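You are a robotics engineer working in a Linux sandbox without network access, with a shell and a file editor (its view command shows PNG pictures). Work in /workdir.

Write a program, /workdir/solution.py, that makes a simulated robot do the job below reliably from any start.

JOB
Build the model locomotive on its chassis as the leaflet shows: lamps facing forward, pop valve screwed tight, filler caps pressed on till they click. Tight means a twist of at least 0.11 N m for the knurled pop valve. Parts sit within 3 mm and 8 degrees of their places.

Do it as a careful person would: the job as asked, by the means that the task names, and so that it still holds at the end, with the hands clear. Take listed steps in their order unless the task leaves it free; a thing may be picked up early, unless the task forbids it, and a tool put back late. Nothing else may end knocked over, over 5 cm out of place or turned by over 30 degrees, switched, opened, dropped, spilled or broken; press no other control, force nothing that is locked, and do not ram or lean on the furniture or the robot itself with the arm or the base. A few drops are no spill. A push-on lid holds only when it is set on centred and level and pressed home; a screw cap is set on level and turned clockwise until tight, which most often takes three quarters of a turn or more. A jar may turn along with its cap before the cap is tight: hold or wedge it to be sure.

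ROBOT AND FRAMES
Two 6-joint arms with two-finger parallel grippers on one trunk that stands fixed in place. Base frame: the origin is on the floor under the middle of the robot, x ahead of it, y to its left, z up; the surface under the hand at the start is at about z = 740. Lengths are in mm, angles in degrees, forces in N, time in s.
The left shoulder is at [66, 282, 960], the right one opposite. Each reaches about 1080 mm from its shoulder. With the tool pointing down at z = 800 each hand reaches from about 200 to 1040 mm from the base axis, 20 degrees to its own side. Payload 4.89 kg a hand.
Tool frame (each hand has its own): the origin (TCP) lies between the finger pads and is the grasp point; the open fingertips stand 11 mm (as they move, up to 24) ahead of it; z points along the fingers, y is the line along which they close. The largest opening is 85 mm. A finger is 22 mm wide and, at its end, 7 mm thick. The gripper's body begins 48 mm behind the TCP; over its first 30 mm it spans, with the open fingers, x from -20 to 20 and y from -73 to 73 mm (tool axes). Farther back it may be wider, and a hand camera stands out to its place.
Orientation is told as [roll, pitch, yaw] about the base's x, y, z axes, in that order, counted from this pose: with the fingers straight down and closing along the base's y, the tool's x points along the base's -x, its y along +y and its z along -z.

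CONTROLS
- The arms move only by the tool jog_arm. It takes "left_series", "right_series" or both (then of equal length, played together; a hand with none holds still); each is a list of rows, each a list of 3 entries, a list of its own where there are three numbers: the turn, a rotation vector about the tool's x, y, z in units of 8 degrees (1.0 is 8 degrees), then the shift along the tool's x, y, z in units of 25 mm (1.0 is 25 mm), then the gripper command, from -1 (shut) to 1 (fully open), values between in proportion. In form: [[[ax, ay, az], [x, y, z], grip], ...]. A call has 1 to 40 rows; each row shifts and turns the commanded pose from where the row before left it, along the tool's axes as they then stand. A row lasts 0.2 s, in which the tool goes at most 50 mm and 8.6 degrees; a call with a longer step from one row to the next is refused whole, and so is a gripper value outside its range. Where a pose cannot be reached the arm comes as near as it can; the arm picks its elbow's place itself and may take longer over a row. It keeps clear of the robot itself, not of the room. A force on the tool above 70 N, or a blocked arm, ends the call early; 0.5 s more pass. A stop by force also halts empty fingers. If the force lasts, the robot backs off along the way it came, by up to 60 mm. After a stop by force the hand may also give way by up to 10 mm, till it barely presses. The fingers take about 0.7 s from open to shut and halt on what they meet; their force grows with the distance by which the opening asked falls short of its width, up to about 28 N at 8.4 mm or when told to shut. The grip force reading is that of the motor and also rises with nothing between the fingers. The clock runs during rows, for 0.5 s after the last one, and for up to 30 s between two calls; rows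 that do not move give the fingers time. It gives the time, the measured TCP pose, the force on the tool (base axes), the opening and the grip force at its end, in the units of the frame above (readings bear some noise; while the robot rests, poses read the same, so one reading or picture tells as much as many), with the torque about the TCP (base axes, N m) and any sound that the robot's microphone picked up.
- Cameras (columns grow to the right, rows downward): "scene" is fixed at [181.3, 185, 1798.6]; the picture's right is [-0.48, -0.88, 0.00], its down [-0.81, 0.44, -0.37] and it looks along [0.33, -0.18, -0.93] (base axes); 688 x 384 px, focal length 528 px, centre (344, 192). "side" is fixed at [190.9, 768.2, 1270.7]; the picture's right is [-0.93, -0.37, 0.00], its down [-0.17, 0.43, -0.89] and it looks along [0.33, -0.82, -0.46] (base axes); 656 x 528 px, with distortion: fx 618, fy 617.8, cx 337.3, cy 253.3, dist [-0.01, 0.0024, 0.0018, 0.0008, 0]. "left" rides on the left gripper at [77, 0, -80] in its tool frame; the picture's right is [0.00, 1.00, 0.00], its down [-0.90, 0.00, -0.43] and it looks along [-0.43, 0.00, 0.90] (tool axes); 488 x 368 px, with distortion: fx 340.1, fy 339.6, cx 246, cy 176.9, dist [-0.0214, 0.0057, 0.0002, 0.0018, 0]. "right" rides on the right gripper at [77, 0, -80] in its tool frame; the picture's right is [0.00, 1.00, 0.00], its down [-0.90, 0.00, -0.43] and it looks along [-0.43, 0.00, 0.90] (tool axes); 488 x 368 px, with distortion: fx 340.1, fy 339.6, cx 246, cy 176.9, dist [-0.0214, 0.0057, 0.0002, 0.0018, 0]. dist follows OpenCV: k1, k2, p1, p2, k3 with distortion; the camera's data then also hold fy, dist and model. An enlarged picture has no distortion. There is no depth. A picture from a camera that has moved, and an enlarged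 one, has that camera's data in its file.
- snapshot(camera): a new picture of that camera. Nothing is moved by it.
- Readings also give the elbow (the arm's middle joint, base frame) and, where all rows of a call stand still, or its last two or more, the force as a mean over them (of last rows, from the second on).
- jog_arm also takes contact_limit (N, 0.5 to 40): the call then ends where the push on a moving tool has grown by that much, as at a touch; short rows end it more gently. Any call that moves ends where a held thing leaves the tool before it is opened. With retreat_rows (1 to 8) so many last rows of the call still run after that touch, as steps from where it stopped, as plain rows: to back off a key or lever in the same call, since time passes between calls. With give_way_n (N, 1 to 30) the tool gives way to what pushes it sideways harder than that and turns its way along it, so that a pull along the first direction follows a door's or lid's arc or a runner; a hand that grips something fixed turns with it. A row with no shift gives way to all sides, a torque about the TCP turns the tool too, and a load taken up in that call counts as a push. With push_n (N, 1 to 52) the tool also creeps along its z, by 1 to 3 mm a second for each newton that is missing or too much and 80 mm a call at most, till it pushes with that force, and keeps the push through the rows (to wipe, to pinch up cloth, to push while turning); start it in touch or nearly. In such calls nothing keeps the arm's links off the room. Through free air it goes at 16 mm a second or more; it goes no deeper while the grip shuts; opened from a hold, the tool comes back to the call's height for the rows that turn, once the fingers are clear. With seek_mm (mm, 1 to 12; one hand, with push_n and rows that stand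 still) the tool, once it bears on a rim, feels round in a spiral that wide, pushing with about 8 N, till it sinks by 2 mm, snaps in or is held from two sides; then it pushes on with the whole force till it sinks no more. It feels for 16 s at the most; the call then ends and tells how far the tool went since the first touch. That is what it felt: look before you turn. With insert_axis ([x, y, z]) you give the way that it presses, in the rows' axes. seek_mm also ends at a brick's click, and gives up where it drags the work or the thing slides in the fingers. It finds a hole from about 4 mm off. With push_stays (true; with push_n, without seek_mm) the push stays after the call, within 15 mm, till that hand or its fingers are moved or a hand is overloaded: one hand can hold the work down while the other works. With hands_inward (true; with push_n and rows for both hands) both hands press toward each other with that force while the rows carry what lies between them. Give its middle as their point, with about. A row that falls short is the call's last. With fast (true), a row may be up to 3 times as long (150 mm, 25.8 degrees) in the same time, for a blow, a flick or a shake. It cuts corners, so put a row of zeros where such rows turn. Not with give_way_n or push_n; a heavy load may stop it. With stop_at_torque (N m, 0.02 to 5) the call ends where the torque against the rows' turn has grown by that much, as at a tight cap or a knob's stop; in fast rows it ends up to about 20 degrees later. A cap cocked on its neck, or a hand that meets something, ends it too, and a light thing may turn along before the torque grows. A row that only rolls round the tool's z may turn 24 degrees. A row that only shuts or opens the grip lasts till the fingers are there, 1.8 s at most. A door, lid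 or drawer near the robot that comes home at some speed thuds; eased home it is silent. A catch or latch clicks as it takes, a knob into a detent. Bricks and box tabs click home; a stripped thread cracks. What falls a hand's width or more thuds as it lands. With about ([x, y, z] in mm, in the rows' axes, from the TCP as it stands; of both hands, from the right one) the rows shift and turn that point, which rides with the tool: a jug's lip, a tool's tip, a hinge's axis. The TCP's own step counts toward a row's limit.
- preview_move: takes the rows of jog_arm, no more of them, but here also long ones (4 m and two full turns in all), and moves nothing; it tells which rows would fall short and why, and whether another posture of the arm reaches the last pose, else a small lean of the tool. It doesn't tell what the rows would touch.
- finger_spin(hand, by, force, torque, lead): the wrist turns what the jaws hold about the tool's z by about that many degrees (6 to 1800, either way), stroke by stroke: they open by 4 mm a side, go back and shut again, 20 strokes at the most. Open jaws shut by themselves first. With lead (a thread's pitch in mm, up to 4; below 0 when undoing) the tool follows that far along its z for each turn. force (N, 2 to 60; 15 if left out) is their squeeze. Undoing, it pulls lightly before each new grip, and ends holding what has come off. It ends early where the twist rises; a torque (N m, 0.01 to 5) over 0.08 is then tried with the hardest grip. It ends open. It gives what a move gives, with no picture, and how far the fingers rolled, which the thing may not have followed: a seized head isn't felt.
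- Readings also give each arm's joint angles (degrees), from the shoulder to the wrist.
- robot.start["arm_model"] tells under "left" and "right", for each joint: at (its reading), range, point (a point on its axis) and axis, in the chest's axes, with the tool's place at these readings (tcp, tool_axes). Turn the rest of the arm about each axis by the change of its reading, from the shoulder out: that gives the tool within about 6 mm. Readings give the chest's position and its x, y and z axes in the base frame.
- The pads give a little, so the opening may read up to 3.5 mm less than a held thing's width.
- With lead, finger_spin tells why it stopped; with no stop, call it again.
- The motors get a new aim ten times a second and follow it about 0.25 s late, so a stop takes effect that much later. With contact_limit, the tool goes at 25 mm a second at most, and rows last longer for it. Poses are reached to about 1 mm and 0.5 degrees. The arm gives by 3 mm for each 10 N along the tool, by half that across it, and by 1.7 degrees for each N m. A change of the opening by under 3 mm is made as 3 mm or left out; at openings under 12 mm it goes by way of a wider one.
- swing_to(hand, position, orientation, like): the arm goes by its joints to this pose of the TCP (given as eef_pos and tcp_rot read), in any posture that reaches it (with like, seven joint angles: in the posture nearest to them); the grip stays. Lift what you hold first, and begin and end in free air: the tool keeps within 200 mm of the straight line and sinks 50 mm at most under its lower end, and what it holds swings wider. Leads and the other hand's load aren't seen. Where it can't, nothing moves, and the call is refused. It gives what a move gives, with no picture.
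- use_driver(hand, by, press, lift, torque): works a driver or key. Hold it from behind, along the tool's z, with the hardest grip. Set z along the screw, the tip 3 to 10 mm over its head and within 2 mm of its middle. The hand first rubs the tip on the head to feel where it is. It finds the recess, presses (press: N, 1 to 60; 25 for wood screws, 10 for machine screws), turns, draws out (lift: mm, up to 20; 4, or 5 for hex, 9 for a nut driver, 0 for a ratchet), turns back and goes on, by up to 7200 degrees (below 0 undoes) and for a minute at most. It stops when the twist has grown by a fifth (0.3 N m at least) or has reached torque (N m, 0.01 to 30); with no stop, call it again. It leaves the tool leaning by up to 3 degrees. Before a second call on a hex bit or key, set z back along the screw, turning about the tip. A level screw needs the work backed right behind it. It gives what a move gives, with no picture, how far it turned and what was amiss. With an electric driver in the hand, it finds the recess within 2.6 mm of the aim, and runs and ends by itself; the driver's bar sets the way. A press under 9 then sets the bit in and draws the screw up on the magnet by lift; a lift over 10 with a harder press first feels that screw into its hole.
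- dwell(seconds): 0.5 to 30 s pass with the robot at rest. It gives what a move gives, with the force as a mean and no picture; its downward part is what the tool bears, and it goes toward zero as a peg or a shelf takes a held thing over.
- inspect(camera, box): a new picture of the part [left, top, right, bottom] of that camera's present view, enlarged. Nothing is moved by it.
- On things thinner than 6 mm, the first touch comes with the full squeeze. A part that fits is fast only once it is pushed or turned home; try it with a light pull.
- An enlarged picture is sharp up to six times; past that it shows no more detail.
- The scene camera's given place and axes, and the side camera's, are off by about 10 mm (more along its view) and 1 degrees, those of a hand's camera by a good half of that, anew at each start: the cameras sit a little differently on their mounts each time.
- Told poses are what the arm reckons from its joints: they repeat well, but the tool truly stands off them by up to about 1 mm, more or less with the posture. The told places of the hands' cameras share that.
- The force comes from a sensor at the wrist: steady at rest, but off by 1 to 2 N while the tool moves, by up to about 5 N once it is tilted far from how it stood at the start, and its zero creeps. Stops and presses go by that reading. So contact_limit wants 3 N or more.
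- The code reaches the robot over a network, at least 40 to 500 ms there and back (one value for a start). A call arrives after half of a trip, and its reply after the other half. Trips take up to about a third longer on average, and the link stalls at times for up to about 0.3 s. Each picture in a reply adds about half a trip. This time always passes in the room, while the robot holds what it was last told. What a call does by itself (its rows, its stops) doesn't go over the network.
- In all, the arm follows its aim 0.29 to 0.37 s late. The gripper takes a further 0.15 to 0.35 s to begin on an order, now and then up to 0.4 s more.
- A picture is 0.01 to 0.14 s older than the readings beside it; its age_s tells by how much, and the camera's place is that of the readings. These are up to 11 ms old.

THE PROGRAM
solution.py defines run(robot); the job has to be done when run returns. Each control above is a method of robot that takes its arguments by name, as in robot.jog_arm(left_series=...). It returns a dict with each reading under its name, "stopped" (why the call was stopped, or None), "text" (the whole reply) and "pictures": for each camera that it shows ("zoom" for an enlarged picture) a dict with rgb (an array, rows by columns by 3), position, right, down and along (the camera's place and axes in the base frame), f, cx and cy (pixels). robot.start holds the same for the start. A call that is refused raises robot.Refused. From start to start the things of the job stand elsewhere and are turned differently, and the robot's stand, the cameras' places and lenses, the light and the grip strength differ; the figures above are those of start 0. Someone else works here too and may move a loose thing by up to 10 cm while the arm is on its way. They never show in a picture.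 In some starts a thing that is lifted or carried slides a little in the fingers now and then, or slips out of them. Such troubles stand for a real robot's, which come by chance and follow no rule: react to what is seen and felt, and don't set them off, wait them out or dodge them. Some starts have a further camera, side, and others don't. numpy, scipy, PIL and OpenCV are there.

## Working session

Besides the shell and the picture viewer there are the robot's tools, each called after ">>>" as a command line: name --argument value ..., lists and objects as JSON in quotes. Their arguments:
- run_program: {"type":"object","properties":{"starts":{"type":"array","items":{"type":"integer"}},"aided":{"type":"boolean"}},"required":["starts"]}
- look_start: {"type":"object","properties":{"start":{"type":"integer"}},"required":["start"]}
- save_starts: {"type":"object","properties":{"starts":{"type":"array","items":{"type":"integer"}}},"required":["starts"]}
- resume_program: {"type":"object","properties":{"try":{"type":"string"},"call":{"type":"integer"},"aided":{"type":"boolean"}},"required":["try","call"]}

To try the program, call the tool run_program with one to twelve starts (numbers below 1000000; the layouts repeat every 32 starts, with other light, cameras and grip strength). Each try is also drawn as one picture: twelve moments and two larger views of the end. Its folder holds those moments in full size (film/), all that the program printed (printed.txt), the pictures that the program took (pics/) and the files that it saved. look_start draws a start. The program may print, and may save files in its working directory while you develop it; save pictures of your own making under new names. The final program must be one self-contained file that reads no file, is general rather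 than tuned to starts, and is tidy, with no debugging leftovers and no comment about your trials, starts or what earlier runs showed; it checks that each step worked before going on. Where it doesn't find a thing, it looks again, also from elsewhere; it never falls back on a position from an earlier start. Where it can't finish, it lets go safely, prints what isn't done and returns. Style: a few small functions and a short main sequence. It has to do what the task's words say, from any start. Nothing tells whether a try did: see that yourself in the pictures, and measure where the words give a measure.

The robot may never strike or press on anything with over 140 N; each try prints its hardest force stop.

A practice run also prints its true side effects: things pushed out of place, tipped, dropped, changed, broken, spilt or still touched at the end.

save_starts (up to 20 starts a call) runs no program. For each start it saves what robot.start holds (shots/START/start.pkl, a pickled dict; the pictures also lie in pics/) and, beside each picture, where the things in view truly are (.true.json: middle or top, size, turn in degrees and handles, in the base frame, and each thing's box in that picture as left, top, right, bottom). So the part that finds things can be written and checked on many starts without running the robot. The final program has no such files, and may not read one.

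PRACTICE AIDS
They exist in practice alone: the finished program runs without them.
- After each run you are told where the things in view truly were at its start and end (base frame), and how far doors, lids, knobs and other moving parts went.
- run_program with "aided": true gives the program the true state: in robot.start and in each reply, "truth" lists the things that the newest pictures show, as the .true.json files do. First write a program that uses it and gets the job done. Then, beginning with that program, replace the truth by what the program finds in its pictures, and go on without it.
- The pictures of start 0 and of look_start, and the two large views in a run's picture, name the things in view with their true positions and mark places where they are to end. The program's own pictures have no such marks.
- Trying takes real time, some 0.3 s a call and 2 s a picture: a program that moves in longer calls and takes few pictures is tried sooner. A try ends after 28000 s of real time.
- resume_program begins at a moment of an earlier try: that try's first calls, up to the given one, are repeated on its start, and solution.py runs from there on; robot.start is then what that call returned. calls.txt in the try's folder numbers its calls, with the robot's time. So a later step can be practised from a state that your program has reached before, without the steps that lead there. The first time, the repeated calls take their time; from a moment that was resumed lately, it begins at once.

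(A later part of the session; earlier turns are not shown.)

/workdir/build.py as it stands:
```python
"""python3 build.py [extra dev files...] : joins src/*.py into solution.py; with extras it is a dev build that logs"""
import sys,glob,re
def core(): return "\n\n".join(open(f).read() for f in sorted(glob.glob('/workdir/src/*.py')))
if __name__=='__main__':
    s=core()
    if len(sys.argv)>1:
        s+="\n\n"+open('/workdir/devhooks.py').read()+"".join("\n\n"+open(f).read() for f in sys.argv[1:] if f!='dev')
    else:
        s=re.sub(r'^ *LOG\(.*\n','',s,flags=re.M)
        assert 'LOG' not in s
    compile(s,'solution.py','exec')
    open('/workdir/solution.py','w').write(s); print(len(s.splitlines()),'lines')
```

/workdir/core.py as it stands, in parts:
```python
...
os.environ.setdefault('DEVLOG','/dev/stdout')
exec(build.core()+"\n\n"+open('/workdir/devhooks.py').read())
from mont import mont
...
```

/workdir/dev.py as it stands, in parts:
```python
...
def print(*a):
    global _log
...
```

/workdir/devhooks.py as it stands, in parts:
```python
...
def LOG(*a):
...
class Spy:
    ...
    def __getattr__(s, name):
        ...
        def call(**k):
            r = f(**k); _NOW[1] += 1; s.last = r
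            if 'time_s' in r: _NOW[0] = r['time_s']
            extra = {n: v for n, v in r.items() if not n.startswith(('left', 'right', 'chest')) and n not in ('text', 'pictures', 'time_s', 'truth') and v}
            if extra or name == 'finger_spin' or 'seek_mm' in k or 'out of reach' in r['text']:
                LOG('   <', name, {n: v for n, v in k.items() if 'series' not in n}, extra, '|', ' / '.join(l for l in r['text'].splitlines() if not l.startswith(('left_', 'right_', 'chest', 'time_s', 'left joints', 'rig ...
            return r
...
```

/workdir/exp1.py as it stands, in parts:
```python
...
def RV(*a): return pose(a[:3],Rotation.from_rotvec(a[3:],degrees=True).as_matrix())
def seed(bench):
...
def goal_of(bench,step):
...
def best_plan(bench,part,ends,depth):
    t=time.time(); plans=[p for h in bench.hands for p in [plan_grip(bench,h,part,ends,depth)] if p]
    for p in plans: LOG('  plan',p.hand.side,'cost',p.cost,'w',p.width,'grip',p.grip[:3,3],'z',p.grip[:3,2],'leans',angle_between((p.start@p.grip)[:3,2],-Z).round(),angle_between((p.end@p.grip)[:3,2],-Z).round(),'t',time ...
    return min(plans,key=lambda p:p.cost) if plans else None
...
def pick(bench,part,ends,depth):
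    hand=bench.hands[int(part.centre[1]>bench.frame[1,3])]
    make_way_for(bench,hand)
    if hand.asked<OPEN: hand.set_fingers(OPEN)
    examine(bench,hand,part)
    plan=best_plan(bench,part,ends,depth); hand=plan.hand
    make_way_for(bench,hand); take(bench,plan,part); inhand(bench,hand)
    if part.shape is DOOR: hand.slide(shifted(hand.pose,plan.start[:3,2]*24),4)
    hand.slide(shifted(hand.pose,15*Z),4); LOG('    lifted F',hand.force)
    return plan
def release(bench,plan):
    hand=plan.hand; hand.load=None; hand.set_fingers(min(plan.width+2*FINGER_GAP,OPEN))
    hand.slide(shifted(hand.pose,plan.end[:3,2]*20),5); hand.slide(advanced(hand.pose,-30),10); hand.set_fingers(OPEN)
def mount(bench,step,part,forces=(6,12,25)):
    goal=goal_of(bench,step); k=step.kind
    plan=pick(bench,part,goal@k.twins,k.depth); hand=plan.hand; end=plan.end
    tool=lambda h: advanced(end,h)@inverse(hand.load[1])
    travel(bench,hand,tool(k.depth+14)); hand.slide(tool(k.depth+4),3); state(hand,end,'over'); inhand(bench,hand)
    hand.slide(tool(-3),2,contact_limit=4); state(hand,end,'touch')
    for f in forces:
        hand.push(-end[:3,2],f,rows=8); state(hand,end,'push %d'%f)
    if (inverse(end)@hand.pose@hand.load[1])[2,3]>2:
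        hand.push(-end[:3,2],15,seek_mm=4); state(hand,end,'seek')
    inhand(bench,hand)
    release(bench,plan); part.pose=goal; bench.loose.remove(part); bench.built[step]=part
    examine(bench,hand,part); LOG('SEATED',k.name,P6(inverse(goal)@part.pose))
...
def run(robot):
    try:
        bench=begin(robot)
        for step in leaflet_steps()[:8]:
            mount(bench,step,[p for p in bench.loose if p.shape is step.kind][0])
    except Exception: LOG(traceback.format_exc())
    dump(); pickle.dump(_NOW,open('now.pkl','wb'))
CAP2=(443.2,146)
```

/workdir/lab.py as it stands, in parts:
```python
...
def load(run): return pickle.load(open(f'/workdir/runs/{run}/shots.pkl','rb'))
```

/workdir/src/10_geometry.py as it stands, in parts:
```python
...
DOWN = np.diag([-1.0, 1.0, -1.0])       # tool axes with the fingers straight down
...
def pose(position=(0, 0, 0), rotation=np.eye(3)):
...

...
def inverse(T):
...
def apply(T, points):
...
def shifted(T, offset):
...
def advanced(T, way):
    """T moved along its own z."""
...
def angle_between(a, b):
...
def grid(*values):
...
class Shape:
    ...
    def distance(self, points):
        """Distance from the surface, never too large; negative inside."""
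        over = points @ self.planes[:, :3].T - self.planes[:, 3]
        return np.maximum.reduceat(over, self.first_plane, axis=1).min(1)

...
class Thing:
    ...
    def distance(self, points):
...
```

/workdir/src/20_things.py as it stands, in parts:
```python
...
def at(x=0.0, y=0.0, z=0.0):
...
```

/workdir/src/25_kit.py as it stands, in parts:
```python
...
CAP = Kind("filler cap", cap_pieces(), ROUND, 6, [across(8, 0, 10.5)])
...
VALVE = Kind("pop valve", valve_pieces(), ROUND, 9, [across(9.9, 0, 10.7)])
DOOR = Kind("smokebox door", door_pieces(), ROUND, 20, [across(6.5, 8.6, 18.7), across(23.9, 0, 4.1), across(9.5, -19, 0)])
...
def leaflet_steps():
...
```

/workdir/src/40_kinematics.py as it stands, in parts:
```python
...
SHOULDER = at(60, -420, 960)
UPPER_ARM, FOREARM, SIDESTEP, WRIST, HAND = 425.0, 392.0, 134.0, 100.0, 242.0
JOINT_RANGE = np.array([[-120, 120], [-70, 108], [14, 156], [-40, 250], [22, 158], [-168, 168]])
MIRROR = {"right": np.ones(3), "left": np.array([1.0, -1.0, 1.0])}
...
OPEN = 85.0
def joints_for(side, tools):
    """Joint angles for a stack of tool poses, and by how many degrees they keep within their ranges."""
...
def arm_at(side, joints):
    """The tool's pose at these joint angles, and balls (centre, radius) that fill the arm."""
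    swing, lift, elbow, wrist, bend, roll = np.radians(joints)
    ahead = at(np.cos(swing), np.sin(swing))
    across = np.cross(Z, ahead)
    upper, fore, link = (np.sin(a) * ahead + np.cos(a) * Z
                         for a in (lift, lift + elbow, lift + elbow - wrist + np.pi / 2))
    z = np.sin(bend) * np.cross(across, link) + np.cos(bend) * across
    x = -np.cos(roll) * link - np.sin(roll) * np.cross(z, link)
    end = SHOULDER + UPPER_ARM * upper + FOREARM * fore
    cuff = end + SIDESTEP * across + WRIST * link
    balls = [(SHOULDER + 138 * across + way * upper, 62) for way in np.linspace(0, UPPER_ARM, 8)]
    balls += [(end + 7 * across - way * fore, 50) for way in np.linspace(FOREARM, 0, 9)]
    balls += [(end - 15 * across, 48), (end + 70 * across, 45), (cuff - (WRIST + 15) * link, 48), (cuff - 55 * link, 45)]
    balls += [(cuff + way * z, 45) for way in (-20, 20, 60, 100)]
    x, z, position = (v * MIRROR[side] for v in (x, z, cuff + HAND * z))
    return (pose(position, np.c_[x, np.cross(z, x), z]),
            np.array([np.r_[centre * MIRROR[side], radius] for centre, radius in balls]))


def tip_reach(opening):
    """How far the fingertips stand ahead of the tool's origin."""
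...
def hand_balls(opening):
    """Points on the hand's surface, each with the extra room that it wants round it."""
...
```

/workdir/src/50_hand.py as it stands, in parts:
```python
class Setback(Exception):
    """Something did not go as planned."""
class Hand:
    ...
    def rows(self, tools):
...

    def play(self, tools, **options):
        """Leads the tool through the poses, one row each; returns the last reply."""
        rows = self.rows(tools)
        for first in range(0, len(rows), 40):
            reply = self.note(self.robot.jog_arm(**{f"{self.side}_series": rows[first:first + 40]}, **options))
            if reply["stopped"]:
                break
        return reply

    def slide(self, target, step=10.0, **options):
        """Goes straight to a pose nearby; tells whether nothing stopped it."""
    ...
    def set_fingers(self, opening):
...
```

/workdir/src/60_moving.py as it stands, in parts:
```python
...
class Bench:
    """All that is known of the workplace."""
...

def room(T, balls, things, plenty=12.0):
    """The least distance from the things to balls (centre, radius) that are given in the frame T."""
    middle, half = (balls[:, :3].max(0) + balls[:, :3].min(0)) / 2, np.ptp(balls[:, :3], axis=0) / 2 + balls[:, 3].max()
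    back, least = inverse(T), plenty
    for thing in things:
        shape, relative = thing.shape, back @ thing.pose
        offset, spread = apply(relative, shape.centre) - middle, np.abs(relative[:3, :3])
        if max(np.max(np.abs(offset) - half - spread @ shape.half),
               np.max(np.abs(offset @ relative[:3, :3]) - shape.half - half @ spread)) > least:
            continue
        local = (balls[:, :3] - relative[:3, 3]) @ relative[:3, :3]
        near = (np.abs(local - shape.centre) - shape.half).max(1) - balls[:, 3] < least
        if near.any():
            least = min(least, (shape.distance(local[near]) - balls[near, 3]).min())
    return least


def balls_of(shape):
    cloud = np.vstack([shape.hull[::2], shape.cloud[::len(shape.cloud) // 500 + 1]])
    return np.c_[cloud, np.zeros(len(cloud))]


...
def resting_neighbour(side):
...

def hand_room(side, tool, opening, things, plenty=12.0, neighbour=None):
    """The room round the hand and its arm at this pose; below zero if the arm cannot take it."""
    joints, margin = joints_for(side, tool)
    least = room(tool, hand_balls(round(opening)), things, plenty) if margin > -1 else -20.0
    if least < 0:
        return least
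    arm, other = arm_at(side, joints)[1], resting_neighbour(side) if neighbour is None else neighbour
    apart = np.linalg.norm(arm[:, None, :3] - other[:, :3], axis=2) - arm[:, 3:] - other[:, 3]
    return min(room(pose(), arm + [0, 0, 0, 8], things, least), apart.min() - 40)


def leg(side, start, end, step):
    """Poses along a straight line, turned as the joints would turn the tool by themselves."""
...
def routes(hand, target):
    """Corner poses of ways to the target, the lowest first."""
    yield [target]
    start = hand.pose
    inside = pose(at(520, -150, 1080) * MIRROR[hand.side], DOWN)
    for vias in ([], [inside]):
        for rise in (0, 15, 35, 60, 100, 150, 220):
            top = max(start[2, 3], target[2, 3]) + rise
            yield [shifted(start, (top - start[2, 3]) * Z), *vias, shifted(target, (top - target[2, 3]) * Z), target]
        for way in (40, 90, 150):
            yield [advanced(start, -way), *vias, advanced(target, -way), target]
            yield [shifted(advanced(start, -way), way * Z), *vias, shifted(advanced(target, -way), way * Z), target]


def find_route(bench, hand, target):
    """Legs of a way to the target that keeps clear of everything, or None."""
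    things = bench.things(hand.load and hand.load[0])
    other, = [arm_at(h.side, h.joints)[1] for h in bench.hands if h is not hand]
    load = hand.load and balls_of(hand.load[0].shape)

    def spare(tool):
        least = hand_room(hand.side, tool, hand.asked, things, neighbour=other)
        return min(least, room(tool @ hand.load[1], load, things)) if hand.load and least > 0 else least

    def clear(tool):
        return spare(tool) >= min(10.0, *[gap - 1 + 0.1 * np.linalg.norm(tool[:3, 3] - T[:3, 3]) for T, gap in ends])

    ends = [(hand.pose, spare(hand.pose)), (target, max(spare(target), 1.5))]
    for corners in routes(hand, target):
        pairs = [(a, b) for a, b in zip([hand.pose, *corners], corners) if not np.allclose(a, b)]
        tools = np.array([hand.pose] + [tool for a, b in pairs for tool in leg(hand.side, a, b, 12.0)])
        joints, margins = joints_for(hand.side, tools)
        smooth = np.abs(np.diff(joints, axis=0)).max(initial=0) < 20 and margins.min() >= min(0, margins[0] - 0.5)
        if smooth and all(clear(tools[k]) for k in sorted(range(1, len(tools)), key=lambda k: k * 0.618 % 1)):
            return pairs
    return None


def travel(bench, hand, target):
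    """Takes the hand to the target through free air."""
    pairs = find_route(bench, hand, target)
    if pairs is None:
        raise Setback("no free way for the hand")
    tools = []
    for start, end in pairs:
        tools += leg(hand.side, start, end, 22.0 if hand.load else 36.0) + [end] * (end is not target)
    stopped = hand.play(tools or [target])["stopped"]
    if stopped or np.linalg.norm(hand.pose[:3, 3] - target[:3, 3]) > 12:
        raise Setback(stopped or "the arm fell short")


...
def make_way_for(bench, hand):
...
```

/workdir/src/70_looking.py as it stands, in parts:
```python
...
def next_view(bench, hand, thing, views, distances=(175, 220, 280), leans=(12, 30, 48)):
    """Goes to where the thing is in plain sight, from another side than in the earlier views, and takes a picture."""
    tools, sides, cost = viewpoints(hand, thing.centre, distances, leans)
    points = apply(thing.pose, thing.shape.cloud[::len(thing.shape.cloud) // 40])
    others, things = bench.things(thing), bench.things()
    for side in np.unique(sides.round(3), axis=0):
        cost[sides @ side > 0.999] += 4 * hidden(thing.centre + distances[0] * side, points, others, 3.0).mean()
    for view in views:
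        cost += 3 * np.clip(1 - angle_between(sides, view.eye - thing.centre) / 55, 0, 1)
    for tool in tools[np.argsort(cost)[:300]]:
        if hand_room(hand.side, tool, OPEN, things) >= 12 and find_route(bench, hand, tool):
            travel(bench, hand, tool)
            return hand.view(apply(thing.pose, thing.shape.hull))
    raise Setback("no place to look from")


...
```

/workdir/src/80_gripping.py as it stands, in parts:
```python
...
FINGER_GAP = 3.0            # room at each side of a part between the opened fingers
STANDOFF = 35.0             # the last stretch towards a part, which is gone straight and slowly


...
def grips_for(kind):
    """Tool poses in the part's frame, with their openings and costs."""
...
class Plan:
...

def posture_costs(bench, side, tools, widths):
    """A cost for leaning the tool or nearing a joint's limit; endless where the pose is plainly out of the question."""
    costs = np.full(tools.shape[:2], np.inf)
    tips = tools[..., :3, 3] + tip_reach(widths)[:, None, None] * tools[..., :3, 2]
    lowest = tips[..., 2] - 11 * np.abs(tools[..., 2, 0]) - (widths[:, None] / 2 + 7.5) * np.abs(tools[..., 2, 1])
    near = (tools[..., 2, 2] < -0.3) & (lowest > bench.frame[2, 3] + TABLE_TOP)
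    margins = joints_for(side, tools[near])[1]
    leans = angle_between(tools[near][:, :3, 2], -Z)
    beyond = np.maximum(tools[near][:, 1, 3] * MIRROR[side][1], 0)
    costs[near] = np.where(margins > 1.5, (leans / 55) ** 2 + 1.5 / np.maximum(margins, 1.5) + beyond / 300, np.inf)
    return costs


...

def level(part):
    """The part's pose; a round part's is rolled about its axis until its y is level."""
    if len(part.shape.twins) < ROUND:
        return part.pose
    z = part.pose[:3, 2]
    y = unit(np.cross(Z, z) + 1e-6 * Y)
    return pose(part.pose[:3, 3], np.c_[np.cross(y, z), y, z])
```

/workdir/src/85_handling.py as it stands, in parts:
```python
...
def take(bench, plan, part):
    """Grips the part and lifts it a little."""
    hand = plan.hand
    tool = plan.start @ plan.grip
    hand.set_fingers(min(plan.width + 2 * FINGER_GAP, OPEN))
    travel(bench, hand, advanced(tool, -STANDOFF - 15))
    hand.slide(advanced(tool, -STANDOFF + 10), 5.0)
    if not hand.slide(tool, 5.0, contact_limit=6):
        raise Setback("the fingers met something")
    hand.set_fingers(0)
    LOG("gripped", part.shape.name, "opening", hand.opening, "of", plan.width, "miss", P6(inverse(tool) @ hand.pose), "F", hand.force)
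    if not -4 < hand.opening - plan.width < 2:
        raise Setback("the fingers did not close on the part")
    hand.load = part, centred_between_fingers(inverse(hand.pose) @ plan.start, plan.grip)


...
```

```bash
cd /workdir; export OMP_NUM_THREADS=1; python3 - <<'EOF'
p='src/40_kinematics.py'; s=open(p).read()
s=s.replace("[-70, 108]","[-45, 108]")
s=s.replace("""    balls = [(SHOULDER + 138 * across + way * upper, 62) for way in np.linspace(0, UPPER_ARM, 8)]
""","""    balls = [(SHOULDER + way * Z, 65) for way in (-120, -60, 0, 30)]
    balls += [(SHOULDER + 138 * across + way * upper, 62) for way in np.linspace(0, UPPER_ARM, 8)]
""")
s=s.replace("and balls (centre, radius) that fill the arm.","and balls (centre, radius) that fill the arm from its foot on.")
open(p,'w').write(s)
p='src/60_moving.py'; s=open(p).read()
a=s.index("def hand_room"); b=s.index("def leg")
s=s[:a]+'''def apart(balls, others):
    return (np.linalg.norm(balls[:, None, :3] - others[:, :3], axis=2) - balls[:, 3:] - others[:, 3]).min()


def hand_room(side, tool, opening, things, plenty=12.0, neighbour=None):
    """The room round the hand and its arm at this pose; below zero if the arm cannot take it."""
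    joints, margin = joints_for(side, tool)
    balls = hand_balls(round(opening))
    least = room(tool, balls, things, plenty) if margin > -1 else -20.0
    if least < 0:
        return least
    arm, other = arm_at(side, joints)[1], resting_neighbour(side) if neighbour is None else neighbour
    hand = np.c_[apply(tool, balls[::25, :3]), balls[::25, 3]]
    return min(room(pose(), arm[12:] + [0, 0, 0, 8], things, least), apart(hand, arm[:12]) - 30,
               apart(np.vstack([arm, hand]), other) - 40)


'''+s[b:]
s=s.replace("""    inside = pose(at(520, -150, 1080) * MIRROR[hand.side], DOWN)
    for vias in ([], [inside]):""","""    inside, outside = (pose(spot * MIRROR[hand.side], DOWN) for spot in (at(500, -150, 1080), at(470, -560, 1100)))
    for vias in ([], [outside], [inside]):""")
s=s.replace("""        if smooth and all(clear(tools[k]) for k in sorted(range(1, len(tools)), key=lambda k: k * 0.618 % 1)):
            return pairs""","""        if (smooth and all(clear(tools[k]) for k in sorted(range(1, len(tools)), key=lambda k: k * 0.618 % 1))
                and hand.reaches(tools[::-(len(tools) // 40 + 1)][::-1])):
            return pairs""")
s=s.replace('''def travel(bench, hand, target):
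    """Takes the hand to the target through free air."""
    pairs = find_route(bench, hand, target)
    if pairs is None:
        raise Setback("no free way for the hand")
    tools = []
    for start, end in pairs:
        tools += leg(hand.side, start, end, 22.0 if hand.load else 36.0) + [end] * (end is not target)
    stopped = hand.play(tools or [target])["stopped"]
    if stopped or np.linalg.norm(hand.pose[:3, 3] - target[:3, 3]) > 12:
        raise Setback(stopped or "the arm fell short")
''','''def follow(hand, route):
    tools = []
    for start, end in route:
        tools += leg(hand.side, start, end, 22.0 if hand.load else 36.0) + [end]
    stopped = hand.play(tools[:-1])["stopped"]
    if stopped or np.linalg.norm((hand.pose - tools[-1])[:3, 3]) > 12:
        raise Setback(stopped or "the arm fell short")


def travel(bench, hand, target):
    """Takes the hand to the target through free air."""
    route = find_route(bench, hand, target)
    if not route:
        raise Setback("no free way for the hand")
    follow(hand, route)
''')
s=s.replace("if not np.allclose(a, b)]","if b is target or not np.allclose(a, b)]")
open(p,'w').write(s)
p='src/70_looking.py'; s=open(p).read()
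s=s.replace('''        if hand_room(hand.side, tool, OPEN, things) >= 12 and find_route(bench, hand, tool):
            travel(bench, hand, tool)
''','''        route = hand_room(hand.side, tool, OPEN, things) >= 12 and find_route(bench, hand, tool)
        if route:
            follow(hand, route)
''')
open(p,'w').write(s)
p='src/50_hand.py'; s=open(p).read()
s=s.replace('''    def play(self''','''    def reaches(self, tools):
        return "fall short" not in self.robot.preview_move(**{f"{self.side}_series": self.rows(tools)})["text"]

    def play(self''')
open(p,'w').write(s)
p='devhooks.py'; s=open(p).read()
s=s.replace("or 'out of reach' in r['text']","or 'out of reach' in r['text'] or 'fall short' in r['text']")
open(p,'w').write(s)
p='exp1.py'; s=open(p).read()
s=s.replace("""        for step in leaflet_steps()[:8]:
            mount(bench,step,[p for p in bench.loose if p.shape is step.kind][0])""","""        for step in leaflet_steps():
            if step.kind is VALVE: continue
            LOG('=====',step.kind.name)
            try: mount(bench,step,[p for p in bench.loose if p.shape is step.kind][0])
            except (Setback,AttributeError) as e:
                LOG('SETBACK',repr(e))
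                if any(h.load for h in bench.hands): raise
                for h in bench.hands:
                    if h.asked<OPEN: h.set_fingers(min(OPEN,h.opening+8)); h.slide(advanced(h.pose,-50)); h.set_fingers(OPEN)""")
open(p,'w').write(s)
EOF
cat > mock.py <<'EOF'
"""kinematic stand-in for the robot, for testing planners offline"""
class Mock:
    class Refused(Exception): pass
    def __init__(s,n):
        s.start=pickle.load(open(f'/workdir/shots/{n}/start.pkl','rb')); s.st={k:v for k,v in s.start.items() if k not in('pictures','arm_model')}; s.held={}; s.calls=0; s.rows=0
        s.T={h:pose(s.st[h+'_eef_pos'],Rotation.from_euler('xyz',s.st[h+'_tcp_rot'],degrees=True).as_matrix()@DOWN) for h in MIRROR}
    def preview_move(s,**k): return {'text':'every row is in reach'}
    def jog_arm(s,**k):
        s.calls+=1
        for h in MIRROR:
            for r,t,g in k.get(h+'_series',[]):
                assert np.linalg.norm(r)*8<=8.6 and np.linalg.norm(t)*25<=50,(r,t)
                s.T[h]=s.T[h]@pose(np.array(t)*25,Rotation.from_rotvec(np.array(r)*8,degrees=True).as_matrix()); s.st[h+'_opening']=max(85*(g+1)/2,s.held.get(h,0)); s.rows+=1
            s.st[h+'_eef_pos']=s.T[h][:3,3].tolist(); s.st[h+'_tcp_rot']=Rotation.from_matrix(s.T[h][:3,:3]@DOWN).as_euler('xyz',degrees=True).tolist()
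        s.st['text']=''; s.st['stopped']=None
        return dict(s.st)
EOF
cat > t6.py <<'EOF'
from core import *
exec(open('mock.py').read()); exec(open('exp1.py').read())
r=Mock(14); bench=Bench(r); seed(bench)
bench.loose+=[Thing(VALVE,RV(386.45,-4.02,759.75,98.45,-74.2,121.11)),Thing(CAP,pose([395,131,749])),Thing(CAP,pose([CAP2[0],CAP2[1],749]))]
for step in leaflet_steps():
    k=step.kind; part=[p for p in bench.loose if p.shape is k][0]; goal=goal_of(bench,step); LOG('==',k.name)
    plan=best_plan(bench,part,goal@k.twins,k.depth)
    if plan:
      try:
        h=plan.hand; make_way_for(bench,h); tool=plan.start@plan.grip; h.set_fingers(plan.width+6); travel(bench,h,advanced(tool,-50)); h.slide(tool); h.set_fingers(plan.width); h.load=part,inverse(plan.grip)
        if k is DOOR: h.slide(shifted(h.pose,plan.start[:3,2]*24),4)
        h.slide(shifted(h.pose,15*Z)); travel(bench,h,advanced(plan.end,k.depth+14)@plan.grip); h.slide(plan.end@plan.grip)
      except Setback as e: LOG('FAIL',e)
      release(bench,plan)
    part.pose=goal; bench.loose.remove(part); bench.built[step]=part
print(r.calls,r.rows)
EOF
python3 t6.py
```

```text
139 1026
0 #0] == side tank
[   0    0 #0]   plan right cost 1.87 w 23.6 grip [ 4.28  0.   30.13] z [ 0.  0. -1.] leans 0.0 0.0 t 0.34
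[   0    0 #0]   plan left cost 1.91 w 23.6 grip [-18.6    0.    33.08] z [-0.26  0.   -0.97] leans 15.0 15.0 t 0.34
[   1    0 #0] == side tank
[   2    0 #0]   plan right cost 1.36 w 23.6 grip [-4.28  0.   30.13] z [ 0.  0. -1.] leans 0.0 0.0 t 0.13
[   2    0 #0]   plan left cost 1.09 w 23.6 grip [-4.28  0.   30.13] z [ 0.  0. -1.] leans 0.0 0.0 t 0.13
[   3    0 #0] == filler cap
[  12    0 #0] == filler cap
[  20    0 #0] == boiler
[  26    0 #0]   plan right cost 4.03 w 47.8 grip [22.89  0.   52.67] z [ 0.  0. -1.] leans 0.0 0.0 t 6.57
[  27    0 #0] == smokebox
[  28    0 #0]   plan right cost 0.98 w 54.0 grip [ 0.    0.   43.03] z [ 0.  0. -1.] leans 0.0 0.0 t 0.34
[  28    0 #0]   plan left cost 1.26 w 54.0 grip [ 0.    0.   43.03] z [ 0.  0. -1.] leans 0.0 0.0 t 0.34
[  29    0 #0] == chimney
[  33    0 #0]   plan right cost 2.54 w 17.6 grip [14.61  0.   32.9 ] z [-0.5   0.   -0.87] leans 30.0 30.0 t 3.87
[  33    0 #0]   plan left cost 3.82 w 17.6 grip [14.61  0.   32.9 ] z [-0.5   0.   -0.87] leans 30.0 30.0 t 3.87
[  33    0 #0] == dome
[  36    0 #0]   plan right cost 1.53 w 28.0 grip [ 4.6   0.   30.54] z [-0.26  0.   -0.97] leans 15.0 15.0 t 3.53
[  36    0 #0]   plan left cost 5.02 w 28.0 grip [-12.84   0.    31.96] z [ 0.26  0.   -0.97] leans 15.0 15.0 t 3.53
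[  37    0 #0] == pop valve
[  46    0 #0] == smokebox door
[  51    0 #0]   plan right cost 2.31 w 13.0 grip [-15.47   0.    26.95] z [ 0.97  0.   -0.26] leans 16.0 15.0 t 5.35
[  51    0 #0]   plan left cost 3.68 w 13.0 grip [-3.88  0.   23.85] z [ 0.97  0.   -0.26] leans 16.0 15.0 t 5.35
[  52    0 #0] == gas tank
[  52    0 #0]   plan right cost 1.13 w 22.0 grip [-1.33  0.   31.3 ] z [ 0.  0. -1.] leans 0.0 0.0 t 0.15
[  52    0 #0]   plan left cost 1.37 w 22.0 grip [-1.33  0.   31.3 ] z [ 0.  0. -1.] leans 0.0 0.0 t 0.15
[  53    0 #0] == coal bunker
[  53    0 #0]   plan right cost 2.34 w 7.6 grip [ 7.2  -4.28 94.65] z [ 0. -0. -1.] leans 0.0 0.0 t 0.13
[  53    0 #0]   plan left cost 1.25 w 7.6 grip [  7.2    4.28 102.65] z [ 0. -0. -1.] leans 0.0 0.0 t 0.13
[  54    0 #0] == cab front
[  54    0 #0]   plan right cost 1.81 w 7.6 grip [  0.    -4.28 102.65] z [ 0. -0. -1.] leans 0.0 0.0 t 0.07
[  54    0 #0]   plan left cost 1.1 w 7.6 grip [  0.    -4.28 102.65] z [ 0. -0. -1.] leans 0.0 0.0 t 0.07
[  56    0 #0] FAIL no free way for the hand
[  56    0 #0] == cab roof
[  56    0 #0]   plan right cost 1.35 w 27.8 grip [ 5.42  0.   30.05] z [-0.26  0.   -0.97] leans 8.0 15.0 t 0.44
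[  56    0 #0]   plan left cost 2.31 w 27.8 grip [ 5.42  0.   30.05] z [-0.26  0.   -0.97] leans 8.0 15.0 t 0.44
[  57    0 #0] == buffer
[  60    0 #0]   plan right cost 3.58 w 21.8 grip [19.91  0.   15.3 ] z [-1.  0. -0.] leans 15.0 30.0 t 3.27
[  60    0 #0]   plan left cost 4.11 w 21.8 grip [18.05  0.   20.14] z [-0.97  0.   -0.26] leans 19.0 15.0 t 3.27
[  61    0 #0] == buffer
[  70    0 #0] == lamp
[  79    0 #0] == lamp
```

```bash
cd /workdir; export OMP_NUM_THREADS=1; python3 - <<'EOF'
p='src/60_moving.py'; s=open(p).read()
a=s.index("def room("); b=s.index("def balls_of")
s=s[:a]+'''def gaps(T, balls, things, plenty=12.0):
    """How far each of the balls (centre, radius), given in the frame T, is from the nearest of the things."""
    middle, half = (balls[:, :3].max(0) + balls[:, :3].min(0)) / 2, np.ptp(balls[:, :3], axis=0) / 2 + balls[:, 3].max()
    back, least = inverse(T), np.full(len(balls), plenty)
    for thing in things:
        shape, relative = thing.shape, back @ thing.pose
        offset, spread = apply(relative, shape.centre) - middle, np.abs(relative[:3, :3])
        if max(np.max(np.abs(offset) - half - spread @ shape.half),
               np.max(np.abs(offset @ relative[:3, :3]) - shape.half - half @ spread)) < plenty:
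            local = (balls[:, :3] - relative[:3, 3]) @ relative[:3, :3]
            outside = np.abs(local - shape.centre) - shape.half
            near = np.maximum(np.maximum(outside[:, 0], outside[:, 1]), outside[:, 2]) - balls[:, 3] < least
            least[near] = np.minimum(least[near], shape.distance(local[near]) - balls[near, 3])
    return least


def room(T, balls, things, plenty=12.0):
    return gaps(T, balls, things, plenty).min()


@lru_cache(maxsize=None)
'''+s[b:]
a=s.index("def find_route"); b=s.index("    for corners in routes(hand, target)")
s=s[:a]+'''def spare_room(bench, hand, tool):
    """The room round the hand and what it holds."""
    things = bench.things(hand.load and hand.load[0])
    other, = [arm_at(h.side, h.joints)[1] for h in bench.hands if h is not hand]
    least = hand_room(hand.side, tool, max(hand.asked, hand.opening), things, neighbour=other)
    return min(least, room(tool @ hand.load[1], balls_of(hand.load[0].shape), things)) if hand.load else least


def way_out(bench, hand, tool, direction, least):
    """The nearest pose along the direction at which the hand is in free air, or else the roomiest."""
    tools = [shifted(tool, way * direction) for way in np.arange(least, 120, 6)]
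    return next((T for T in tools if spare_room(bench, hand, T) > 9), None) if any(
        spare_room(bench, hand, T) > 9 for T in tools) else max(tools, key=lambda T: spare_room(bench, hand, T))


def find_route(bench, hand, target):
    """Legs of a way to the target that keeps clear of everything, or None."""
    ends = [(hand.pose, spare_room(bench, hand, hand.pose)), (target, max(spare_room(bench, hand, target), 2.0))]

    def clear(tool):
        wanted = [gap - 1 + 0.05 * np.linalg.norm((tool - T)[:3, 3]) for T, gap in ends]
        return spare_room(bench, hand, tool) >= min(10.0, *wanted)

'''+s[b:]
s=s.replace('''    tools = [shifted(tool, way * direction) for way in np.arange(least, 120, 6)]
    return next((T for T in tools if spare_room(bench, hand, T) > 9), None) if any(
        spare_room(bench, hand, T) > 9 for T in tools) else max(tools, key=lambda T: spare_room(bench, hand, T))
''','''    tools = [shifted(tool, way * direction) for way in np.arange(least, 120, 6)]
    return max(tools, key=lambda T: min(round(spare_room(bench, hand, T)), 9))
''')
open(p,'w').write(s)
p='src/10_geometry.py'; s=open(p).read()
s=s.replace("""        over = points @ self.planes[:, :3].T - self.planes[:, 3]
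        return np.maximum.reduceat(over, self.first_plane, axis=1).min(1)""","""        return np.min([(planes[:, :3] @ points.T - planes[:, 3:]).max(0)
                       for planes in np.split(self.planes, self.first_plane[1:])], axis=0)""")
open(p,'w').write(s)
p='src/80_gripping.py'; s=open(p).read()
a=s.index("def posture_costs"); b=s.index("def level")
s=s[:a]+'''def tightness(gap):
    return np.where(gap > 0.7, 1.6 / np.clip(gap, 0.7, 4) - 0.4, np.inf)


def first_costs(side, tools, widths, things):
    """Costs for leaning the tool, for nearing a joint's limit and for crowding the fingertips."""
    costs, tight = np.full((2, *tools.shape[:2]), np.inf)
    near = tools[..., 2, 2] < -0.35
    tools, widths = tools[near], np.broadcast_to(widths[:, None], near.shape)[near]
    margins = joints_for(side, tools)[1]
    beyond = np.maximum(tools[:, 1, 3] * MIRROR[side][1], 0)
    costs[near] = np.where(margins > 1.5, (angle_between(tools[:, :3, 2], -Z) / 55) ** 2
                           + 1.5 / np.maximum(margins, 1.5) + beyond / 300, np.inf)
    least = np.full(len(tools), 4.0)
    for x, side_sign, out in grid((-11, 11), (-1, 1), (0, FINGER_GAP + 7.5)) if len(tools) else ():
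        corners = (tools[:, :3, 3] + x * tools[:, :3, 0] + (side_sign * (widths / 2 + out))[:, None] * tools[:, :3, 1]
                   + tip_reach(widths)[:, None] * tools[:, :3, 2])
        least = np.minimum(least, gaps(pose(), np.c_[corners, 0 * widths], things, 4.0))
    tight[near] = tightness(least)
    return costs, tight


def crowding(side, tool, width, direction, things):
    """The cost for how little room the hand has while its fingers work at this pose, and on its way there."""
    least, opened = 4.0, min(width + 2 * FINGER_GAP, OPEN)
    for way, opening in ((0, opened), (0, width), (10, opened), (25, opened), (50, opened)):
        least = hand_room(side, shifted(tool, way * direction), opening, things, least)
        if least < 0.7:
            break
    return tightness(least)


def plan_grip(bench, hand, part, ends):
    """The best grip that takes the part as it lies and lets it go at one of the end poses, or None."""
    kind, things = part.shape, bench.things(part)
    grips, widths, holds = grips_for(kind)
    places = [level(part) @ kind.twins, np.array(ends)]
    tools = [place[None] @ grips[:, None] for place in places]
    costs, tight = zip(*[first_costs(hand.side, stack, widths, things) for stack in tools])
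    checked, doubts = [np.zeros(cost.shape, bool) for cost in costs], [np.zeros(cost.shape) for cost in costs]
    best = [(cost + more).min(1) for cost, more in zip(costs, tight)]
    holds, fitting = holds.copy(), set()
    for _ in range(800):
        g = np.argmin(holds + best[0] + best[1])
        picks = [(costs[k][g] + tight[k][g] + doubts[k][g]).argmin() for k in (0, 1)]
        unchecked = [k for k in (0, 1) if not checked[k][g, picks[k]]]
        if np.isinf(holds[g] + best[0][g] + best[1][g]):
            return None
        if g not in fitting:
            fitting.add(g)
            holds[g] += 0 if room(grips[g], hand_balls(round(widths[g]) + 2), [Thing(kind, pose())]) > 0.3 else np.inf
        elif not unchecked:
            return Plan(hand, grips[g], widths[g], places[0][picks[0]], places[1][picks[1]], holds[g] + best[0][g] + best[1][g])
        else:
            k = unchecked[0]
            pick, tool = picks[k], tools[k][g, picks[k]]
            found = crowding(hand.side, tool, widths[g], places[k][pick][:3, 2] if k else -tool[:3, 2], things)
            alike = np.abs(grips[:, :3, :3] - grips[g, :3, :3]).max((1, 2)) < 1e-6
            doubts[k][alike & ~checked[k][:, pick], pick] += 0.15 * min(found - tight[k][g, pick], 2.0)
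            tight[k][g, pick], doubts[k][g, pick], checked[k][g, pick] = found, 0, True
            best[k][alike] = (costs[k][alike] + tight[k][alike] + doubts[k][alike]).min(1)
    return None


'''+s[b:]
s=s.replace("STANDOFF = 35.0             # the last stretch towards a part, which is gone straight and slowly\n","")
open(p,'w').write(s)
p='src/85_handling.py'; s=open(p).read()
s=s.replace('''    travel(bench, hand, advanced(tool, -STANDOFF - 15))
    hand.slide(advanced(tool, -STANDOFF + 10), 5.0)
''','''    above = way_out(bench, hand, tool, -tool[:3, 2], 24)
    travel(bench, hand, advanced(above, -8))
    hand.slide(above, 4.0)
''')
open(p,'w').write(s)
p='exp1.py'; s=open(p).read()
s=s.replace("plan_grip(bench,h,part,ends,depth)","plan_grip(bench,h,part,ends)")
s=s.replace("hand.slide(shifted(hand.pose,15*Z),4)","hand.slide(way_out(bench,hand,hand.pose,Z,12),5)")
s=s.replace("travel(bench,hand,tool(k.depth+14)); hand.slide(tool(k.depth+4),3);","above=way_out(bench,hand,tool(0),end[:3,2],k.depth+8); travel(bench,hand,shifted(above,6*end[:3,2])); hand.slide(above,3); hand.slide(tool(k.depth+3),5,contact_limit=5);")
s=s.replace("hand.slide(shifted(hand.pose,plan.end[:3,2]*20),5); hand.slide(advanced(hand.pose,-30),10); hand.set_fingers(OPEN)","hand.slide(way_out(bench,hand,hand.pose,plan.end[:3,2],20),6); hand.slide(advanced(hand.pose,-20),10); hand.set_fingers(OPEN)")
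s=s.replace("release(bench,plan); part.pose=goal; bench.loose.remove(part); bench.built[step]=part","hand.load=None; part.pose=goal; bench.loose.remove(part); bench.built[step]=part; release(bench,plan)")
open(p,'w').write(s)
p='t6.py'; s=open(p).read()
s=s.replace("advanced(tool,-50)","way_out(bench,h,tool,-tool[:3,2],24)").replace("shifted(h.pose,15*Z)","way_out(bench,h,h.pose,Z,12)").replace("advanced(plan.end,k.depth+14)@plan.grip","way_out(bench,h,plan.end@plan.grip,plan.end[:3,2],k.depth+8)")
s=s.replace("print(r.calls,r.rows)","LOG(r.calls,r.rows)")
open(p,'w').write(s)
EOF
python3 t6.py | cat
```

```text
[   0    0 #0] == side tank
[   0    0 #0]   plan right cost 1.87 w 23.6 grip [ 4.28  0.   30.13] z [ 0.  0. -1.] leans 0.0 0.0 t 0.32
[   0    0 #0]   plan left cost 2.62 w 23.6 grip [-21.4    0.    44.13] z [ 0.  0. -1.] leans 0.0 0.0 t 0.32
[   2    0 #0] == side tank
[   2    0 #0]   plan right cost 1.36 w 23.6 grip [-4.28  0.   30.13] z [ 0.  0. -1.] leans 0.0 0.0 t 0.11
[   2    0 #0]   plan left cost 1.09 w 23.6 grip [-4.28  0.   30.13] z [ 0.  0. -1.] leans 0.0 0.0 t 0.11
[   4    0 #0] == filler cap
[   7    0 #0]   plan right cost 2.59 w 16.0 grip [-1.33  0.   27.35] z [ 0.  0. -1.] leans 0.0 0.0 t 3.0
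[   7    0 #0]   plan left cost 2.29 w 16.0 grip [-1.33  0.   27.35] z [ 0.  0. -1.] leans 0.0 0.0 t 3.0
[   8    0 #0] == filler cap
[  11    0 #0]   plan right cost 2.65 w 16.0 grip [-1.33  0.   27.35] z [ 0.  0. -1.] leans 0.0 0.0 t 2.95
[  11    0 #0]   plan left cost 2.29 w 16.0 grip [-1.33  0.   27.35] z [ 0.  0. -1.] leans 0.0 0.0 t 2.95
[  12    0 #0] == boiler
[  12    0 #0]   plan right cost 4.03 w 47.8 grip [22.89  0.   52.67] z [ 0.  0. -1.] leans 0.0 0.0 t 0.24
[  12    0 #0]   plan left cost 3.31 w 47.8 grip [22.89  0.   52.67] z [ 0.  0. -1.] leans 0.0 0.0 t 0.24
[  13    0 #0] == smokebox
[  13    0 #0]   plan right cost 0.98 w 54.0 grip [ 0.    0.   43.03] z [ 0.  0. -1.] leans 0.0 0.0 t 0.28
[  13    0 #0]   plan left cost 1.26 w 54.0 grip [ 0.    0.   43.03] z [ 0.  0. -1.] leans 0.0 0.0 t 0.28
[  15    0 #0] == chimney
[  19    0 #0]   plan right cost 2.54 w 17.6 grip [14.61  0.   32.9 ] z [-0.5   0.   -0.87] leans 30.0 30.0 t 3.61
[  19    0 #0]   plan left cost 3.8 w 17.6 grip [-14.61   0.    32.9 ] z [ 0.5   0.   -0.87] leans 30.0 30.0 t 3.61
[  20    0 #0] == dome
[  21    0 #0]   plan right cost 1.35 w 28.0 grip [ 1.33  0.   29.26] z [ 0.  0. -1.] leans 0.0 0.0 t 1.57
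[  21    0 #0]   plan left cost 5.13 w 28.0 grip [-12.45   0.    30.51] z [ 0.26  0.   -0.97] leans 15.0 15.0 t 1.57
[  22    0 #0] == pop valve
[  23    0 #0] == smokebox door
[  23    0 #0]   plan right cost 2.25 w 13.0 grip [-18.64   0.    22.61] z [1. 0. 0.] leans 1.0 0.0 t 0.67
[  23    0 #0]   plan left cost 3.61 w 13.0 grip [-18.64   0.    22.61] z [1. 0. 0.] leans 1.0 0.0 t 0.67
[  24    0 #0] == gas tank
[  25    0 #0]   plan right cost 1.13 w 22.0 grip [ 2.08  0.   30.6 ] z [-0.26  0.   -0.97] leans 15.0 15.0 t 0.53
[  25    0 #0]   plan left cost 1.37 w 22.0 grip [-1.33  0.   31.3 ] z [ 0.  0. -1.] leans 0.0 0.0 t 0.53
[  25    0 #0] == coal bunker
[  26    0 #0]   plan right cost 2.34 w 7.6 grip [ 7.2  -4.28 94.65] z [ 0. -0. -1.] leans 0.0 0.0 t 0.15
[  26    0 #0]   plan left cost 1.25 w 7.6 grip [  7.2    4.28 102.65] z [ 0. -0. -1.] leans 0.0 0.0 t 0.15
[  27    0 #0] == cab front
[  27    0 #0]   plan right cost 1.81 w 7.6 grip [  0.    -4.28 102.65] z [ 0. -0. -1.] leans 0.0 0.0 t 0.11
[  27    0 #0]   plan left cost 1.1 w 7.6 grip [  0.    -4.28 102.65] z [ 0. -0. -1.] leans 0.0 0.0 t 0.11
[  27    0 #0] == cab roof
[  28    0 #0]   plan right cost 1.35 w 27.8 grip [ 5.42  0.   30.05] z [-0.26  0.   -0.97] leans 8.0 15.0 t 0.35
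[  28    0 #0]   plan left cost 2.31 w 27.8 grip [ 5.42  0.   30.05] z [-0.26  0.   -0.97] leans 8.0 15.0 t 0.35
[  29    0 #0] == buffer
[  30    0 #0]   plan right cost 3.58 w 21.8 grip [19.91  0.   15.3 ] z [-1.  0. -0.] leans 15.0 30.0 t 1.04
[  30    0 #0]   plan left cost 4.11 w 21.8 grip [18.05  0.   20.14] z [-0.97  0.   -0.26] leans 19.0 15.0 t 1.05
[  32    0 #0] == buffer
[  33    0 #0]   plan right cost 3.06 w 21.8 grip [-18.41   0.    15.3 ] z [1. 0. 0.] leans 13.0 30.0 t 0.95
[  33    0 #0]   plan left cost 3.82 w 21.8 grip [-18.41   0.    15.3 ] z [1. 0. 0.] leans 13.0 30.0 t 0.95
[  34    0 #0] == lamp
[  39    0 #0] == lamp
[  46    0 #0] 176 1326
```

```bash
cd /workdir; python3 build.py exp1.py; cat > L <<'EOF'
#!/bin/bash
# L [run-prefix] : prints the log of the (last) run
d=$(ls -d /workdir/runs/$1* | tail -1); sed 's/np.float64//g; s/  */ /g; s/\([0-9]\.[0-9][0-9]\)[0-9]*/\1/g' $d/log.txt | cut -c1-${W:-240}
EOF
chmod +x L
```

```text
1184 lines
```

>>> run_program --starts '[14]'

```text
start 14: the program ran to its end; ended at 376 s after 201 calls; force stops 0; side effects: none; picture: runs/012_start14/film.png
truly, at the start (base frame, mm): side tank middle [313.0, 276.0, 767.0], turned -67.0 degrees; side tank middle [327.0, 127.0, 767.0], turned -90.0 degrees; green boiler middle [561.0, 256.0, 785.0], turned 35.0 degrees; black smokebox middle [302.0, 24.0, 786.0], turned -78.0 degrees; smokebox door middle [430.0, -258.0, 777.0], turned -90.0 degrees; copper capped chimney middle [300.0, -309.0, 772.0], turned -79.0 degrees; brass dome middle [550.0, -440.0, 755.0], turned 20.0 degrees; red gas tank middle [312.0, -153.0, 771.0], turned -17.0 degrees; cab front middle [433.0, 192.0, 797.0], turned -90.0 degrees; coal bunker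 middle [433.0, 277.0, 797.0], turned -90.0 degrees; cab roof middle [383.0, -362.0, 763.0], turned -16.0 degrees; front buffer middle [276.0, -235.0, 752.0], turned 160.0 degrees; white head lamp middle [454.0, -211.0, 761.0], turned 40.0 degrees; front buffer middle [374.0, -114.0, 757.0], turned 19.0 degrees; white head lamp middle [388.0, -193.0, 761.0], turned 9.0 degrees; tank filler cap middle [395.0, 131.0, 755.0], turned 46.0 degrees
truly, at the end (base frame, mm): side tank middle [519.0, -31.0, 839.0], turned -89.0 degrees; side tank middle [442.0, -31.0, 839.0], turned 90.0 degrees; green boiler middle [590.0, 48.0, 772.0], turned -95.0 degrees; black smokebox middle [302.0, 24.0, 786.0], turned -78.0 degrees; smokebox door middle [430.0, -259.0, 777.0], turned -90.0 degrees; copper capped chimney middle [300.0, -309.0, 772.0], turned -79.0 degrees; brass dome middle [550.0, -440.0, 755.0], turned 20.0 degrees; red gas tank middle [312.0, -153.0, 771.0], turned -17.0 degrees; cab front middle [433.0, 192.0, 797.0], turned -90.0 degrees; coal bunker middle [433.0, 277.0, 797.0], turned -90.0 degrees; cab roof middle [383.0, -362.0, 763.0], turned -16.0 degrees; front buffer middle [276.0, -235.0, 752.0], turned 160.0 degrees; white head lamp middle [454.0, -211.0, 761.0], turned 40.0 degrees; front buffer middle [374.0, -114.0, 757.0], turned 19.0 degrees; white head lamp middle [388.0, -193.0, 761.0], turned 9.0 degrees; tank filler cap middle [520.0, -31.0, 859.0], turned -149.0 degrees
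```

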